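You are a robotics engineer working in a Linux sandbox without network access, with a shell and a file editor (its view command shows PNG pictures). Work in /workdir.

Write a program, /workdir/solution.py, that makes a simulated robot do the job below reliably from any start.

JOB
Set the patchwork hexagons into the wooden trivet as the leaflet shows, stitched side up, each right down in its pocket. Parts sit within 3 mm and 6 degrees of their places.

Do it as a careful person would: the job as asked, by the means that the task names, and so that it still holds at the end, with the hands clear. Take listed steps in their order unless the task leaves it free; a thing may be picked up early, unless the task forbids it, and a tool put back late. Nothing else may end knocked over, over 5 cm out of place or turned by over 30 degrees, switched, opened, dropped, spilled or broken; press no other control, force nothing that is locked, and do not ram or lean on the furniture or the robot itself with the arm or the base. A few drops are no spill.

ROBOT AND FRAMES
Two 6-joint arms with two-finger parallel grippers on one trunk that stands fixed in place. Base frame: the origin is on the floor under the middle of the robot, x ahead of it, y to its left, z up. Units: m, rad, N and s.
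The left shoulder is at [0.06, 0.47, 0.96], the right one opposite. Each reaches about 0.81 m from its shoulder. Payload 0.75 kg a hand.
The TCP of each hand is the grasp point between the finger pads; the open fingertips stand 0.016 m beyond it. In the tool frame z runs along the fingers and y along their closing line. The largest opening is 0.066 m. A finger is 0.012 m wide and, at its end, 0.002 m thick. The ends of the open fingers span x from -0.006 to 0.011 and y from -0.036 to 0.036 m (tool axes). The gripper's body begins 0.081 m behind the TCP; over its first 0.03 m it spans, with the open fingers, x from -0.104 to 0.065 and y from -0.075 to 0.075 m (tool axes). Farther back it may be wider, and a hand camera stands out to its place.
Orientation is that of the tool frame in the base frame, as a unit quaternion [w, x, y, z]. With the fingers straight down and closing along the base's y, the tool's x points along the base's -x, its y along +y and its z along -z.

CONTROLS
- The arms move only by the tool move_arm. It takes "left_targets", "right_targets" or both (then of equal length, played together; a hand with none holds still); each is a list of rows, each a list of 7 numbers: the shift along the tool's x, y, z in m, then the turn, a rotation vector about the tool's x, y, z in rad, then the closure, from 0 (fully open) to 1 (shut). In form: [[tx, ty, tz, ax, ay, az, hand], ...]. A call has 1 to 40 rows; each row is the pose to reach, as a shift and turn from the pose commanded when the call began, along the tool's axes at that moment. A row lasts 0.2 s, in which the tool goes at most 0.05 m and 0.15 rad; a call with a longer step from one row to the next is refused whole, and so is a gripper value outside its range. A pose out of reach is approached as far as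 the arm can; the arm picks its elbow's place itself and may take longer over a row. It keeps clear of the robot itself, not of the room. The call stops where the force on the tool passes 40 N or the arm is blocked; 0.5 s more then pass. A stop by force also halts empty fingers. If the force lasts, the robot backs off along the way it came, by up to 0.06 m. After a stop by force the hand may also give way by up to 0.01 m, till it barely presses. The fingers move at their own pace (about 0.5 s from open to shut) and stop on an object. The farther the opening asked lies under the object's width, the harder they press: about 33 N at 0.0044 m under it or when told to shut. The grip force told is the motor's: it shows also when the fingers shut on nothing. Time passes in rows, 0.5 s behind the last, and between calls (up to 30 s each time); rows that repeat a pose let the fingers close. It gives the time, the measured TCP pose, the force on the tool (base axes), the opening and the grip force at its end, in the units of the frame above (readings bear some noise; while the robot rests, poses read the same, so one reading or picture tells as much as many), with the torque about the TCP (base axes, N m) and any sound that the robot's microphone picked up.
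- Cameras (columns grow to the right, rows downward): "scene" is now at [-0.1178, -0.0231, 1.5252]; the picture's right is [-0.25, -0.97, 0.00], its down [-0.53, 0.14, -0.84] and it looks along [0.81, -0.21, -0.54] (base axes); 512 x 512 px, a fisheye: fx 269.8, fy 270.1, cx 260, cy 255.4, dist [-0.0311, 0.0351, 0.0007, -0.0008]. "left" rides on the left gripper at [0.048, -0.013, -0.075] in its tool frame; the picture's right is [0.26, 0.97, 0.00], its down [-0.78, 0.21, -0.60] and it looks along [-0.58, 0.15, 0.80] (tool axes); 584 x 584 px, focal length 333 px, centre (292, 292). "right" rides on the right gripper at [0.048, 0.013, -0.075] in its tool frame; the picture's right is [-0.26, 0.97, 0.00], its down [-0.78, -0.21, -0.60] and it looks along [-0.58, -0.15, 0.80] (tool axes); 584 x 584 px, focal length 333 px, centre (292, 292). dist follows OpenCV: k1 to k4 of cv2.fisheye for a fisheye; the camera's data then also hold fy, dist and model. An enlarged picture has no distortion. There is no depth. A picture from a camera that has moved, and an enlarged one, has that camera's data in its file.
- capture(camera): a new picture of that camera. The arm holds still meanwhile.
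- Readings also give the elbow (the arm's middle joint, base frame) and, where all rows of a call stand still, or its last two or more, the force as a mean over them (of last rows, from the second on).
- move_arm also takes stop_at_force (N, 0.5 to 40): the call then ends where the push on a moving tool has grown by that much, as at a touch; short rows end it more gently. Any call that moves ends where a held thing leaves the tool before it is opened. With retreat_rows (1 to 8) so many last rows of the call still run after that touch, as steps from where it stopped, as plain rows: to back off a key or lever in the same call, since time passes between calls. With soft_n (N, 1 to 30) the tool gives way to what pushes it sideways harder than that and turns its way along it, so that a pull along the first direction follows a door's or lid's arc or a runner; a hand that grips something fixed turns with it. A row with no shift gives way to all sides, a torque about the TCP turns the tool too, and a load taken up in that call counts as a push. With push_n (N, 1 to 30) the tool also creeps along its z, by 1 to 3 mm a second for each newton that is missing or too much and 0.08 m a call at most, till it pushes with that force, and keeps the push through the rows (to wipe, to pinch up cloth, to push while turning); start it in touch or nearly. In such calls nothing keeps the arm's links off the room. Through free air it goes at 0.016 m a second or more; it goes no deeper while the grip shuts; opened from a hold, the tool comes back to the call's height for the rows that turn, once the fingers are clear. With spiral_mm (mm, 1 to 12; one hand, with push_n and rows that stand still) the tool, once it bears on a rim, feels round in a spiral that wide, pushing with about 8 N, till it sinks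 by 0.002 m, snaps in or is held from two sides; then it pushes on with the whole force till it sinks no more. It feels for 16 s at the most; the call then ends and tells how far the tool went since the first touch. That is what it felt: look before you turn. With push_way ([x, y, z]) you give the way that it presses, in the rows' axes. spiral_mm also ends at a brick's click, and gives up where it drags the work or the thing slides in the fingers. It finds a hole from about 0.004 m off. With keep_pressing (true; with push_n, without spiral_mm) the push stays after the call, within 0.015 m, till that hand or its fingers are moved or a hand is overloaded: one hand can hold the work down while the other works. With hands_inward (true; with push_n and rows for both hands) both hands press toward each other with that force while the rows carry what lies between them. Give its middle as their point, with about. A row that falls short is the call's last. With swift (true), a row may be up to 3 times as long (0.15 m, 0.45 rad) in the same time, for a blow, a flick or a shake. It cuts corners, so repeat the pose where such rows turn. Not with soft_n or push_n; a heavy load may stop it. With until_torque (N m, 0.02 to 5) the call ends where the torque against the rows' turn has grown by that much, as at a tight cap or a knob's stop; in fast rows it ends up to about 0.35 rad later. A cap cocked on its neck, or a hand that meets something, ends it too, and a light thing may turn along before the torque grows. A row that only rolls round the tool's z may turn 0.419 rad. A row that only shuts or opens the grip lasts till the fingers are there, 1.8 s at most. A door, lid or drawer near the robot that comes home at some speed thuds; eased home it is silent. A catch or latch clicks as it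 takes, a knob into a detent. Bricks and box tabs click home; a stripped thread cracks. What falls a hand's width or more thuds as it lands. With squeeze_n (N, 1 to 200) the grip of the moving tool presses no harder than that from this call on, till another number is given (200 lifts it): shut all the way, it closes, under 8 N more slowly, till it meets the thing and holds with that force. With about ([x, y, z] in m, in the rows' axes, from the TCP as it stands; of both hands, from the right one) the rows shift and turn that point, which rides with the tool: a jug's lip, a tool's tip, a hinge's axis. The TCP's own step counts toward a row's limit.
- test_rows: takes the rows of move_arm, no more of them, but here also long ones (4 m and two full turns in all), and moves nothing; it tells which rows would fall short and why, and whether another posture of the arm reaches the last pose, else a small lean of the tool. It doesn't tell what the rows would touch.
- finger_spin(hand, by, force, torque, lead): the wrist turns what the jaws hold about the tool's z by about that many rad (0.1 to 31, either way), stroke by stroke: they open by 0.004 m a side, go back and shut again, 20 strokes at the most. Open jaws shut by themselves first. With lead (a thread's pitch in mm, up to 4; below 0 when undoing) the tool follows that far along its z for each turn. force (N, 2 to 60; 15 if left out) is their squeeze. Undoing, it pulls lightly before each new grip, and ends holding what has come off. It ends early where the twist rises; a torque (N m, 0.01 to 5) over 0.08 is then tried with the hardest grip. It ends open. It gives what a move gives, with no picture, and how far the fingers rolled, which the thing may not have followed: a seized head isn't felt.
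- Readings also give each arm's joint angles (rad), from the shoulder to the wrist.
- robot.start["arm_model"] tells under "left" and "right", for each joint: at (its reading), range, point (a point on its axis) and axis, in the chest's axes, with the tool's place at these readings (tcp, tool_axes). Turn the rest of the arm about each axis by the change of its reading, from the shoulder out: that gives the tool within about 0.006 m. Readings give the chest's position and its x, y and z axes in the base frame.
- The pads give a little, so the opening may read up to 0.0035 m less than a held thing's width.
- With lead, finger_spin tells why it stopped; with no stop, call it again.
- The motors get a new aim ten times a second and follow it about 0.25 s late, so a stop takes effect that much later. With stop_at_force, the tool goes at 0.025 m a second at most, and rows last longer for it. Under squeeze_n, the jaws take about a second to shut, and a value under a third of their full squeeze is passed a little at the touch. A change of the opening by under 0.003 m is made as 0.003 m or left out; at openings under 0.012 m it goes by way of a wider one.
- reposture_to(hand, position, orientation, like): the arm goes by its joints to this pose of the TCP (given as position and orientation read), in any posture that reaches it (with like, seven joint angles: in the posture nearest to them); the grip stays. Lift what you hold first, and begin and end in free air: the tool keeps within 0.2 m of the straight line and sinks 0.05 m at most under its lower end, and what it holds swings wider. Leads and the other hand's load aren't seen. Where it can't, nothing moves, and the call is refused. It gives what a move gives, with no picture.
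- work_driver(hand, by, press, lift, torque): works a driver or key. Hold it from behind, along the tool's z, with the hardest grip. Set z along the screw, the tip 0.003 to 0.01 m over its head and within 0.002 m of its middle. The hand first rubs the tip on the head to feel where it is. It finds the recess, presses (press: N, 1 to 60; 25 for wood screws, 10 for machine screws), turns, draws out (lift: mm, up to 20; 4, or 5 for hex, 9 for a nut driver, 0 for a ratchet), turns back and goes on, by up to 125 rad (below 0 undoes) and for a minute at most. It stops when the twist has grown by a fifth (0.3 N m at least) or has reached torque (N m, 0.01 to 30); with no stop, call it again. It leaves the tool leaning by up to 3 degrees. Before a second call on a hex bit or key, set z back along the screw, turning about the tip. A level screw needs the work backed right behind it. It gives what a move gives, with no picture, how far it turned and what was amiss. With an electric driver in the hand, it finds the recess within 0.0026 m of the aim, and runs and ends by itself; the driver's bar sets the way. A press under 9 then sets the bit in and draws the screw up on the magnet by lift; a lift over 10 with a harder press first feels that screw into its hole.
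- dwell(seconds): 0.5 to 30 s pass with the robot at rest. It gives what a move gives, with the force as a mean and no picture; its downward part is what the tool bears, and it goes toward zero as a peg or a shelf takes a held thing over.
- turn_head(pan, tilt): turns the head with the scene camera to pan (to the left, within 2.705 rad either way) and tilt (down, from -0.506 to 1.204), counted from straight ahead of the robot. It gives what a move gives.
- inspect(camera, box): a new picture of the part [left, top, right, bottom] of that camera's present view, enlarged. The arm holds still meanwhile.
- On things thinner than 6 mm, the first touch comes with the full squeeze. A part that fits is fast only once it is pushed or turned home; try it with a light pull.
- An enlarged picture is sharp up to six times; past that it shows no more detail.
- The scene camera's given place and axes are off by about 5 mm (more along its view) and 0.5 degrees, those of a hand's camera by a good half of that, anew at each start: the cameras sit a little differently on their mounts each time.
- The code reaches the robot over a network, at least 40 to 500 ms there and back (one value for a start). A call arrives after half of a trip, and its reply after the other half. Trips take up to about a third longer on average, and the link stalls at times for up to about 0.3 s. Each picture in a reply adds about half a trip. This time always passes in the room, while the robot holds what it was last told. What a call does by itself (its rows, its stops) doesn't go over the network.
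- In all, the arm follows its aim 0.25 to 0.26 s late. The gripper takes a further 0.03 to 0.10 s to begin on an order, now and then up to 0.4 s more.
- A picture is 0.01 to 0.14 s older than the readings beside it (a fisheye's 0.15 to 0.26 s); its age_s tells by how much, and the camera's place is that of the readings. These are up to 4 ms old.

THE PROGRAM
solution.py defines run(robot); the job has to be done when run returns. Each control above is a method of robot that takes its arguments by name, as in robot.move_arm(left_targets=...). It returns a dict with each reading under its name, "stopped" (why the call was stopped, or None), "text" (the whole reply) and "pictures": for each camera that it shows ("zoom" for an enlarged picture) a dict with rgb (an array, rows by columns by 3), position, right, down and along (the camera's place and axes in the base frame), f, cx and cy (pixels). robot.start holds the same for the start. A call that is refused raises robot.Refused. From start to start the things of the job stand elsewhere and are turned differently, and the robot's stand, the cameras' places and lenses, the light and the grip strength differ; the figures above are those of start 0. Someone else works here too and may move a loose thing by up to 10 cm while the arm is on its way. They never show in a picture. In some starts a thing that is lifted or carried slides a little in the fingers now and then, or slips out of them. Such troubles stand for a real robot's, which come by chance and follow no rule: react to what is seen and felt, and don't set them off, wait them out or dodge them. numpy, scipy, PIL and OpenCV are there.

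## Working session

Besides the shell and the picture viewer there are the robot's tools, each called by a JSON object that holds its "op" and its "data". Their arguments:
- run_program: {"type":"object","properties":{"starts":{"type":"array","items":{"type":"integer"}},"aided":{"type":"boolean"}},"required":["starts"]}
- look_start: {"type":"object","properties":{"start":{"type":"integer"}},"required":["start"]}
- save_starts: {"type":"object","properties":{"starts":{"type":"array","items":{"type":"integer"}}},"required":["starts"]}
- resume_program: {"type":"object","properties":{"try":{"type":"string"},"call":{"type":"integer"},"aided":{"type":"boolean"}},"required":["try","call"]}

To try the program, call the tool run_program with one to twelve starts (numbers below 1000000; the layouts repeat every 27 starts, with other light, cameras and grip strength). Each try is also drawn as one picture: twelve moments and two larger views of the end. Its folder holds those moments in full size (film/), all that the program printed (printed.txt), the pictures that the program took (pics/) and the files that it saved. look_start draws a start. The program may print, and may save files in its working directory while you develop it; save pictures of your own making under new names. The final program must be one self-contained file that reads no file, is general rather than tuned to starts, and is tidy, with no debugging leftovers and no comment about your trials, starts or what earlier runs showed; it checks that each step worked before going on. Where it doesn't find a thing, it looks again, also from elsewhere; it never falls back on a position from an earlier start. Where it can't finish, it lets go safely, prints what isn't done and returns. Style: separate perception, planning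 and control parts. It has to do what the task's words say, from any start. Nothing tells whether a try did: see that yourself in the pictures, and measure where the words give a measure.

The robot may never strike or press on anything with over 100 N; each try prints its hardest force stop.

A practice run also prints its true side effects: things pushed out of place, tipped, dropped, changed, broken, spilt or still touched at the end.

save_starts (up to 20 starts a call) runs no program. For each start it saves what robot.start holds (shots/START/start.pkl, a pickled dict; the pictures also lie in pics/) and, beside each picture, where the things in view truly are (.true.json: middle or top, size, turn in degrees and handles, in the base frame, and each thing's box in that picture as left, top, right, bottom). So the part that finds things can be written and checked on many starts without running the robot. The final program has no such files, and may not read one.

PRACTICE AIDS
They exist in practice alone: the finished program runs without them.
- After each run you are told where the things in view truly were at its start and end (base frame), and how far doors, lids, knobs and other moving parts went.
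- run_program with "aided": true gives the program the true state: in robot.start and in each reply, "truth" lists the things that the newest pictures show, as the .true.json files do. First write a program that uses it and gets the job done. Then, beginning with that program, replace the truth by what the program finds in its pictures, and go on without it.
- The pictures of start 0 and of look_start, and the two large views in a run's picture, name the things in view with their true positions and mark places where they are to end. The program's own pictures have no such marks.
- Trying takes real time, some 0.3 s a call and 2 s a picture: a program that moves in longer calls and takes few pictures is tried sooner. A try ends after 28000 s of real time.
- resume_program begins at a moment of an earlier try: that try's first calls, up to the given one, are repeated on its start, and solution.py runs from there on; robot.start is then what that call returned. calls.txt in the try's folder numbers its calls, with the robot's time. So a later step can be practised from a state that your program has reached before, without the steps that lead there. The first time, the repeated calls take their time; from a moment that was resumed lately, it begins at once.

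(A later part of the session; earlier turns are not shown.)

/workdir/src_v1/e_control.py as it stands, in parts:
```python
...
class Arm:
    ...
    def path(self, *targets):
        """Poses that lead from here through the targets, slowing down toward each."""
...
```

View /workdir/end32_0.png

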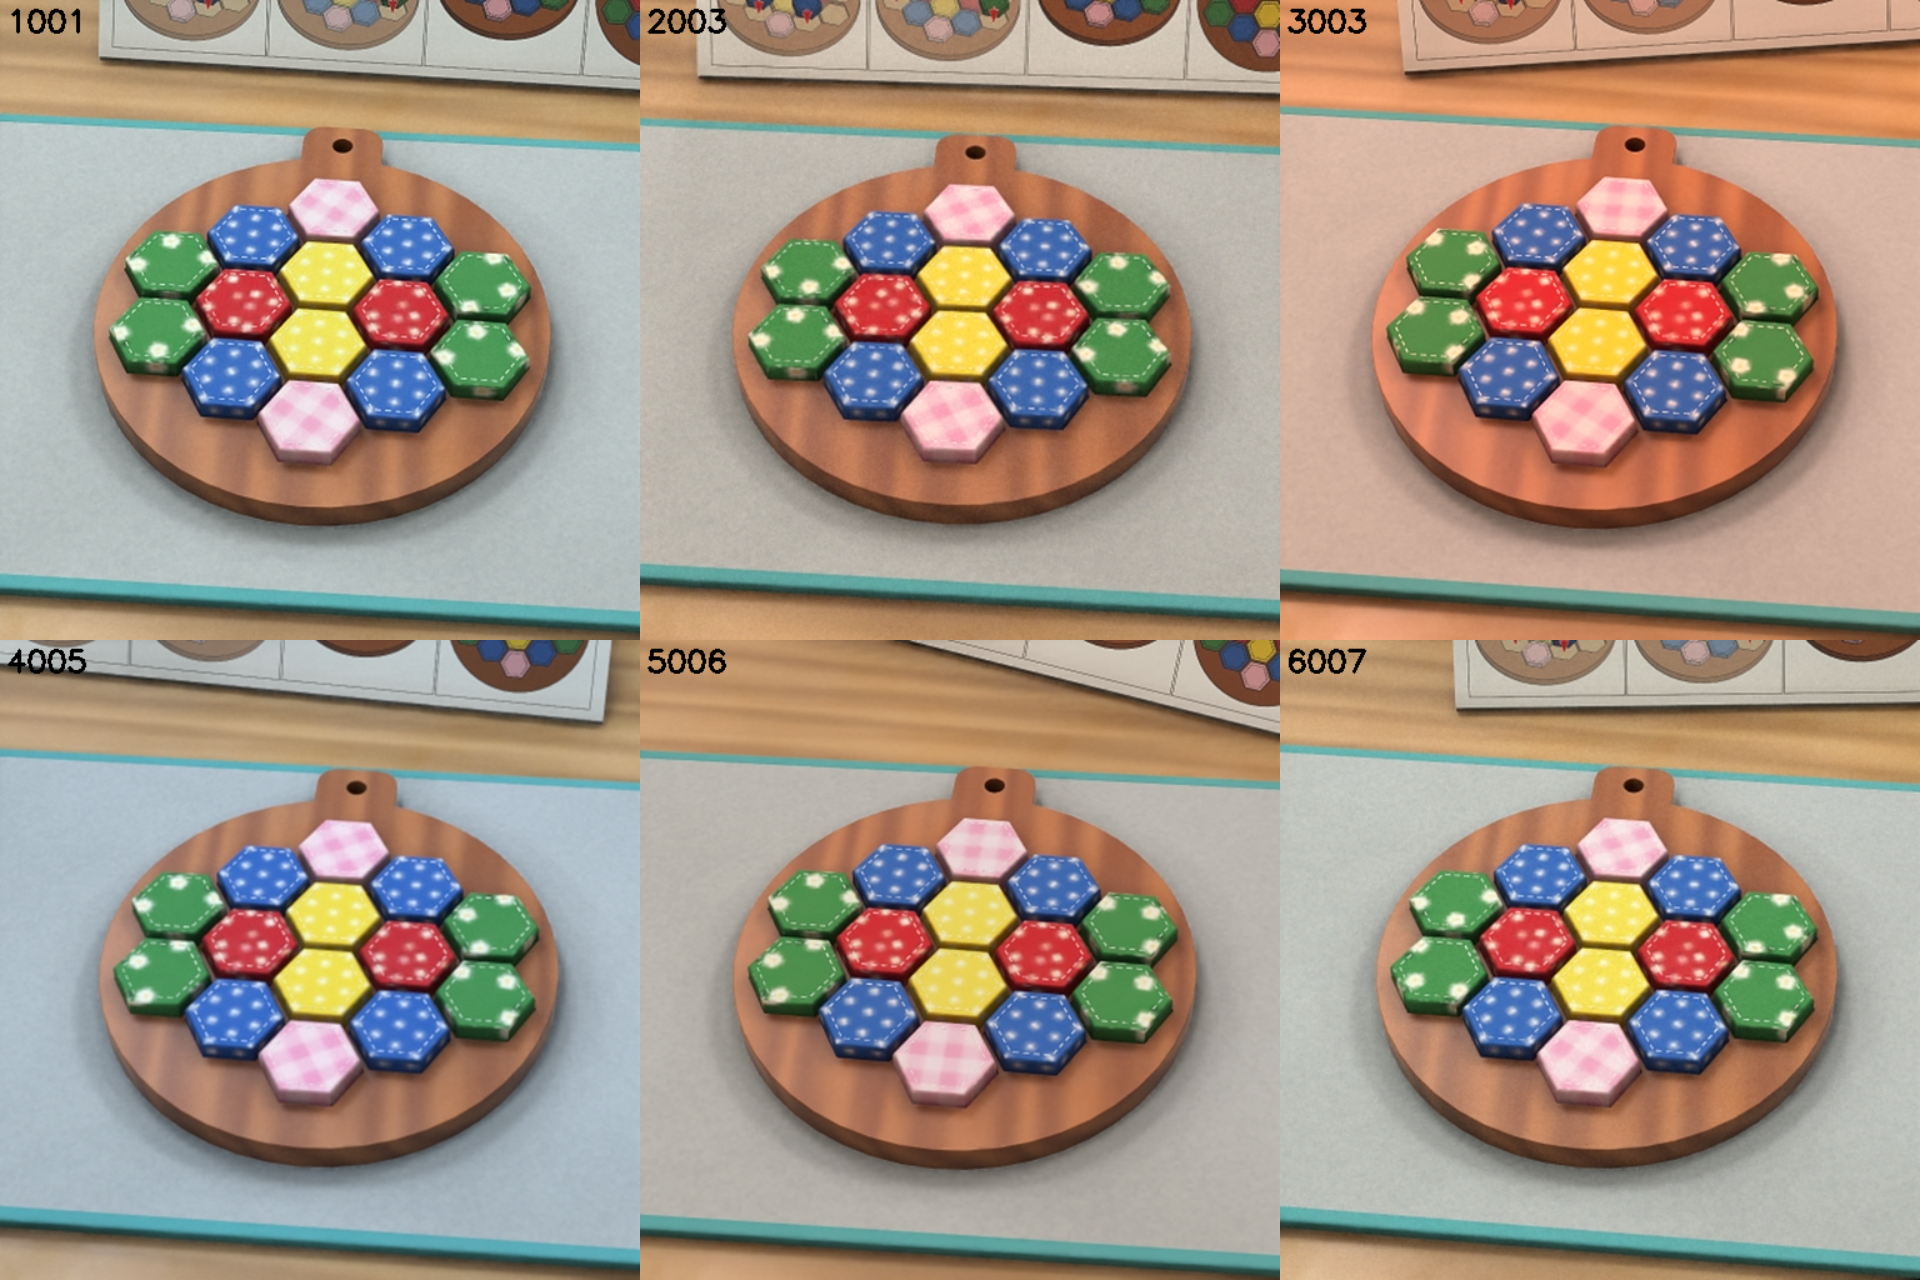

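View /workdir/end32_1.png

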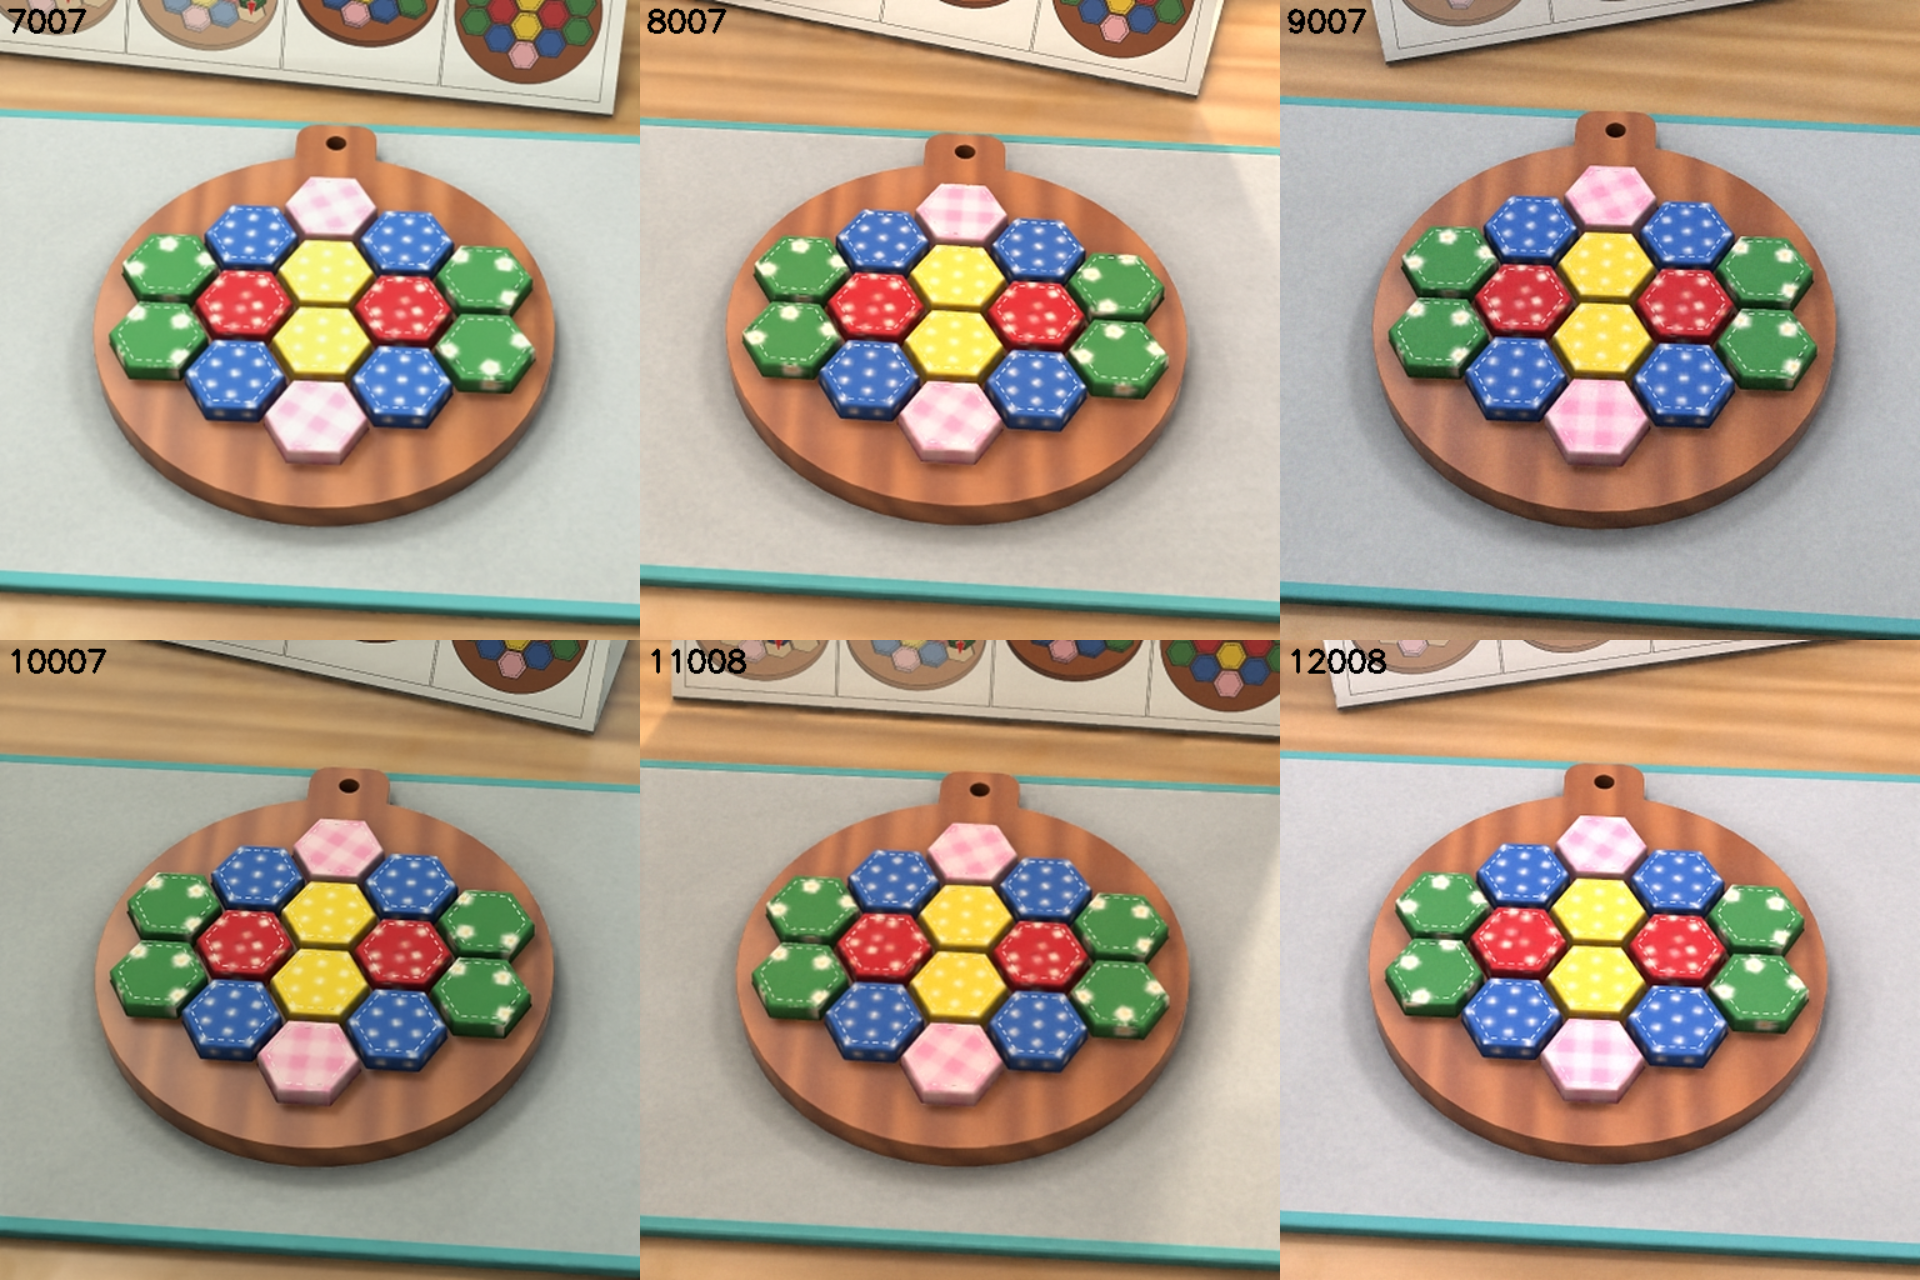

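```bash
cd /workdir; ls runs/032_start2003/pics | head -60 | grep png | tr '\n' ' '; cat > m32b.py <<'E'
import glob,os,cv2,numpy as np,json,re
ds=sorted(glob.glob('runs/032_start*'),key=lambda d:int(d.split('start')[1]))
for d in ds:
    calls=[l.split() for l in open(d+'/calls.txt')]
    s=''.join({'move_arm':'m','capture':'c','inspect':'I','reposture_to':'R','turn_head':'h'}[c[3]] for c in calls)
    print(d)
    segs=re.split(r'(?<=I)(?=[^I])',s)
    for k,g in enumerate(segs): print('   ',k,g)
E
python m32b.py
```

```text
000_left.png 000_right.png 000_scene.png 005_scene.png 006_zoom.png 008_left.png 011_left.png 016_left.png 020_left.png 022_left.png 025_left.png 028_left.png 031_zoom.png 032_zoom.png 035_left.png 037_left.png 042_left.png 046_left.png 048_left.png 051_left.png 054_left.png 057_zoom.png 058_zoom.png 060_right.png 063_right.png 068_right.png 072_right.png 074_right.png 077_right.png 079_right.png runs/032_start1001
    0 RRhcI
    1 RcmcmmmcmmcmcmcmmcRII
    2 RcmcmmmcmmcmcmcmmcRII
    3 RcmcmmmmcmmcmcmcmmcRII
    4 RcmcmmmcmmcmcmcmmcRII
    5 RcmcmmmcmmcmcmcmmcRII
    6 RcmcmmmmcmmcmcmcmmcRII
    7 RcmcmmmcmmcmcmcmmcRII
    8 RcmcmmmcmmcmcmcmmcRII
    9 RcmcmmmmcmmmmmcmmcmcmcmmcRII
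    10 RcmcmmmmcmmcmcmcmmcRII
    11 RcmcmmmmcmmcmcmcmmcRII
    12 RcmcmmmcmmcmcmcmmcRII
    13 RcmcmmmmcmmcmcmcmmcRII
    14 RcmcmmmmcmmcmcmcmmcRII
runs/032_start2003
    0 RRhcI
    1 RcmcmmmcmmcmcmcmmcRII
    2 RcmcmmmcmmcmcmcmmcRII
    3 RcmcmmmcmmcmcmcmcmcmmcRII
    4 RcmcmmmcmmcmmmmRII
    5 RcmcmmmcmmmmmcmmmmmcmmcmcmcmmcRII
    6 RcmcmmmcmmcmcmcmmcRII
    7 RcmcmmmcmmcmcmcmcmmcRII
    8 RcmcmmmcmmcmcmcmmcRII
    9 RcmcmmmcmmcmcmcmmcRII
    10 RcmcmmmcmmcmcmcmmcRII
    11 RcRRcmcmmmcmmcmmmmRII
    12 RcmcmmmcmmcmcmcmmcRII
    13 RcmcmmmcmmmmmcmmcmcmcmcmmcRII
    14 RcmcmmmcmmcmcmcmmcRII
    15 RcmcmmmcmmcmcmcmmcRII
    16 RcmcmmmcmmcmcmcmmcRII
runs/032_start3003
    0 RRhcI
    1 RcmcmmmmcmmmmmcmmcmcmcmmcRII
    2 RcmcmmmcmmmmmcmmcmcmcmmcRII
    3 RcmcmRII
    4 RcmcmmmmcmmcmcmcmmcRII
    5 RcmcmmmmcmmcmmmmRII
    6 RcmcmmmmcmmcmcmcmmcRII
    7 RcmcmmmcmmcmcmcmmcRII
    8 RcmcmmmmcmmmmmcmmcmcmcmcmcmcmcmmcRII
    9 RcmcmmmmcmmcmcmcmmcRII
    10 RcmcmmmcmmmmmcmmcmcmcmmcRII
    11 RcmcmmmcmmcmcmcmmcRII
    12 RcmcmmmmcmmcmcmcmmcRII
    13 RcmcmmmcmmcmcmcmmcRII
    14 RcmcmmmcmmcmcmcmmcRII
    15 RcmcmmmmmcmmcmcmcmcmmcRII
    16 RcmcmmmcmmcmcmcmmcRII
runs/032_start4005
    0 RRhcI
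    1 RcmcmmmmcmmmmmcmmcmcmcmmcRII
    2 RcmcmmmcmmcmcmcmmcRII
    3 RcmcmmmcmmmmmcmmmmmcmmcmcmcmcmcmmcRII
    4 RcmcmmmmcmmcmmmmRII
    5 RcmcmmmmcmmmmmcmmcmcmcmcmmcRII
    6 RcmcmRII
    7 RcmcmmmcmmmmmcmmmmmcmmcmcmcmmcRII
    8 RcmcmmmcmmcmcmcmcmmcRII
    9 RcmcmmmmcmmcmcmcmmcRII
    10 RcmcmmmcmmcmcmcmmcRII
    11 RcmcmmmcmmcmcmcmcmmcRII
    12 RcmcmmmmcmmcmcmcmmcRII
    13 RcmcmmmmcmmcmcmcmmcRII
    14 RcmcmmmcmmcmcmcmmcRII
    15 RcmcmmmmcmmcmcmcmmcRII
    16 RcRRcmcmmmmcmmcmcmcmmcRII
runs/032_start5006
    0 RRhcI
    1 RcmcmmmcmmcmcmcmcmmcRII
    2 RcmcmmmcmmcmcmcmmcRII
    3 RcmcmmmcmmcmcmcmmcRII
    4 RcmcmmmcmmcmmmmRII
    5 RcmcmmmmcmmcmcmcmmcRII
    6 RcRRcmcmmmcmmcmcmcmmcRII
    7 RcmcmmmmcmmcmcmcmmcRII
    8 RcmcmmmcmmcmcmcmmcRII
    9 RcmcmmmcmmcmcmcmmcRII
    10 RcRRcmcmmmcmmcmcmcmmcRII
    11 RcmcmmmcmmcmcmcmmcRII
    12 RcmcmmmcmmcmcmcmmcRII
    13 RcmcmmmcmmcmcmcmmcRII
    14 RcmcmmmcmmcmcmcmmcRII
    15 RcRRcmcmmmcmmcmcmcmmcRII
runs/032_start6007
    0 RRhcI
    1 RcmcmmmcmmmmmcmmcmcmcmmcRII
    2 RcmcmmmcmmmmmcmmcmcmcmmcRII
    3 RcmcmmmcmmcmcmcmmcRII
    4 RcmcmmmmcmmmmmcmmcmmmmRII
    5 RcmcmmmcmmmmmcmmcmcmcmmcRII
    6 RcmcmmmcmmcmcmcmmcRII
    7 RcmcmmmmcmmmmmcmmcmcmcmmcRII
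    8 RcmcmmmmcmmmmmcmmmmmcmmcmcmcmmcRII
    9 RcmcmmmcmmcmcmcmcmmcRII
    10 RcmcmmmcmmcmcmcmcmcmcmmcRII
    11 RcmcmmmmcmmcmcmcmmcRII
    12 RcmcmmmcmmcmcmcmmcRII
    13 RcmcmmmcmmcmcmcmcmmcRII
    14 RcmcmmmcmmcmcmcmmcRII
    15 RcRRcmcmmmcmmcmcmcmmcRII
runs/032_start7007
    0 RRhcI
    1 RcmcmmmmcmmcmcmcmcmmcRII
    2 RcmcmmmcmmmmmRII
    3 RcmcmmmcmmmmmcmmcmcmcmmcRII
    4 RcmcmmmcmmcmcmcmmcRII
    5 RcmcmmmcmmcmcmcmmcRII
    6 RcmcmmmcmmmmmcmmcmcmcmmcRII
    7 RcmcmmmcmmmmmcmmmmmcmmcmcmcmmcRII
    8 RcmcmmmmcmmcmcmcmcmmcRII
    9 RcmcmmmcmmcmcmcmmcRII
    10 RcmcmmmcmmcmcmcmmcRII
    11 RcmcmmmcmmcmcmcmcmmcRII
    12 RcmcmmmcmmcmcmcmmcRII
    13 RcmcmmmcmmcmcmcmmcRII
    14 RcmcmmmmcmmcmcmcmmcRII
    15 RcmcmmmmcmmcmcmcmmcRII
runs/032_start8007
    0 RRhcI
    1 RcmcmmmcmmcmcmcmmcRII
    2 RcmcmmmcmmcmcmcmcmcmcmmcRII
    3 RcmcmmmmcmmcmcmcmmcRII
    4 RcmcmmmmcmmcmcmcmmcRII
    5 RcmcmmmcmmcmcmcmmcRII
    6 RcmcmmmcmmcmcmcmcmcmmcRII
    7 RcmcmmmcmmcmcmcmmcRII
    8 RcmcmmmcmmcmcmcmmcRII
    9 RcmcmmmmcmmcmcmcmmcRII
    10 RcmcmmmcmmcmcmcmmcRII
    11 RcmcmmmmcmmcmcmcmmcRII
    12 RcmcmmmcmmcmcmcmmcRII
    13 RcmcmmmcmmcmcmcmmcRII
    14 RcmcmmmcmmcmcmcmmcRII
runs/032_start9007
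    0 RRhcI
    1 RcmcmmmmcmmcmcmcmcmmcRII
    2 RcmcmmmcmmcmcmcmcmmcRII
    3 RcmcmmmmcmmcmcmcmcmmcRII
    4 RcmcmmmmcmmcmcmcmmcRII
    5 RcmcmmmmcmmcmcmcmcmmcRII
    6 RcmcmmmcmmmmmcmmcmcmcmmcRII
    7 RcmcmmmcmmcmcmcmmcRII
    8 RcmcmmmcmmcmcmcmmcRII
    9 RcmcmmmcmmcmcmcmmcRII
    10 RcmcmmmcmmcmcmcmcmmcRII
    11 RcmcmmmcmmcmcmcmmcRII
    12 RcmcmRII
    13 RcmcmmmmcmmcmcmcmmcRII
    14 RcmcmmmmcmmcmcmcmmcRII
    15 RcmcmmmcmmcmcmcmcmmcRII
runs/032_start10007
    0 RRhcI
    1 RcmcmmmcmmcmcmcmmcRII
    2 RcmcmmmcmmcmcmcmmcRII
    3 RcmcmmmcmmmmmcmmmmmcmmcmcmcmmcRII
    4 RcmcmmmmcmmcmmmmmRII
    5 RcmcmmmmcmmcmcmcmmcRII
    6 RcmcmmmcmmcmcmcmmcRII
    7 RcmcmmmcmmcmmmmmRII
    8 RcmcmmmcmmmmmcmmcmcmcmmcRII
    9 RcRRcmcmmmcmmcmcmcmcmmcRII
    10 RcmcmmmcmmmmmcmmmmmcmmcmcmcmcmmcRII
    11 RcmcmmmcmmcmcmcmcmmcRII
    12 RcmcmmmcmmcmcmcmcmmcRII
    13 RcmcmmmcmmcmcmcmmcRII
    14 RcmcmmmcmmmmmcmmcmcmcmcmmcRII
    15 RcmcmmmcmmcmcmcmcmcmcmmcRII
    16 RcmcmmmcmmcmcmcmmcRII
runs/032_start11008
    0 RRhcI
    1 RcmcmmmmcmmcmcmcmmcRII
    2 RcmcmmmcmmcmcmcmmcRII
    3 RcmcmmmcmmmmmmcmmcmcmcmmcRII
    4 RcmcmmmcmmmmmcmmmmmmcmmcmcmcmmcRII
    5 RcmcmmmmcmmcmcmcmmcRII
    6 RcmcmmmcmmcmcmcmmcRII
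    7 RcmcmmmcmmcmcmcmmcRII
    8 RcmcmmmcmmcmcmcmmcRII
    9 RcmcmRII
    10 RcmcmmmmcmmmmmcmmcmcmcmmcRII
    11 RcmcmmmcmmcmcmcmcmcmmcRII
    12 RcmcmmmcmmcmcmcmmcRII
    13 RcmcmmmcmmcmcmcmmcRII
    14 RcmcmmmmcmmcmcmcmmcRII
    15 RcmcmmmcmmcmcmcmmcRII
runs/032_start12008
    0 RRhcI
    1 RcmcmmmmcmmcmcmcmmcRII
    2 RcmcmmmcmmcmcmcmmcRII
    3 RcmcmmmcmmcmcmcmmcRII
    4 RcmcmmmcmmcmcmcmcmmcRII
    5 RcmcmmmcmmcmcmcmmcRII
    6 RcmcmmmcmmcmcmcmmcRII
    7 RcmcmmmcmmcmcmcmmcRII
    8 RcmcmmmcmmcmcmcmmcRII
    9 RcmcmmmcmmcmcmcmmcRII
    10 RcmcmmmcmmmmmcmmcmcmcmmcRII
    11 RcmcmmmcmmcmcmcmmcRII
    12 RcmcmmmcmmcmcmcmmcRII
    13 RcmcmmmmcmmcmcmcmmcRII
    14 RcmcmmmcmmcmcmcmmcRII
```

```bash
cd /workdir; cat > m32c.py <<'E'
import glob,os,cv2,numpy as np,json,re,sys
def segs(start):
    ps=sorted(p for p in glob.glob(f'runs/032_start{start}/pics/*.png') if not os.path.basename(p).startswith('000') and 'scene' not in p)
    out=[[]];prev=None
    for p in ps:
        z='zoom' in p
        if not z and prev: out.append([])
        out[-1].append(p);prev=z
    return out
if __name__=='__main__':
    rows=[]
    for s,k in ((3003,3),(4005,6),(9007,12),(11008,9),(7007,2)):
        S=segs(s)
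        before=[p for p in S[k-1] if 'zoom' in p][0]
        hand=[p for p in S[k] if 'zoom' not in p]
        after=[p for p in S[k] if 'zoom' in p][0]
        ims=[]
        for p in [before]+hand[:3]+[None]*(3-len(hand[:3]))+[after]:
            im=np.zeros((390,390,3),np.uint8) if p is None else cv2.resize(cv2.imread(p),(390,390),interpolation=cv2.INTER_AREA)
            if p: cv2.putText(im,f'{s} '+os.path.basename(p),(5,20),0,0.6,(0,0,255),2)
            ims.append(im)
        rows.append(np.hstack(ims))
    cv2.imwrite('extra32.png',np.vstack(rows))
    # close-ups of yellow and pink as they were seated
    rows=[]
    for d in sorted(glob.glob('runs/032_start*'),key=lambda d:int(d.split('start')[1])):
        s=d.split('start')[1]
        calls=[l.split() for l in open(d+'/calls.txt')]
        t=''.join({'move_arm':'m','capture':'c','inspect':'I','reposture_to':'R','turn_head':'h'}[c[3]] for c in calls)
        g=re.split(r'(?<=I)(?=[^I])',t)
        S=segs(s)
        good=[S[k] for k in range(1,len(g)) if g[k].endswith('cmmcRII')]
        print(s,len(good))
        ims=[]
        for k in (0,1,4,5):
            p=[p for p in good[k] if 'zoom' not in p][-2]
            im=cv2.imread(p)[170:420,167:417].copy()
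            cv2.putText(im,s,(5,20),0,0.6,(0,0,255),2)
            ims.append(im)
        rows.append(np.hstack(ims))
    cv2.imwrite('stitch32.png',np.hstack([np.vstack(rows[:6]),np.vstack(rows[6:])]))
E
python m32c.py
```

```text
1001 14
2003 14
3003 14
4005 14
5006 14
6007 14
7007 14
8007 14
9007 14
10007 14
11008 14
12008 14
```

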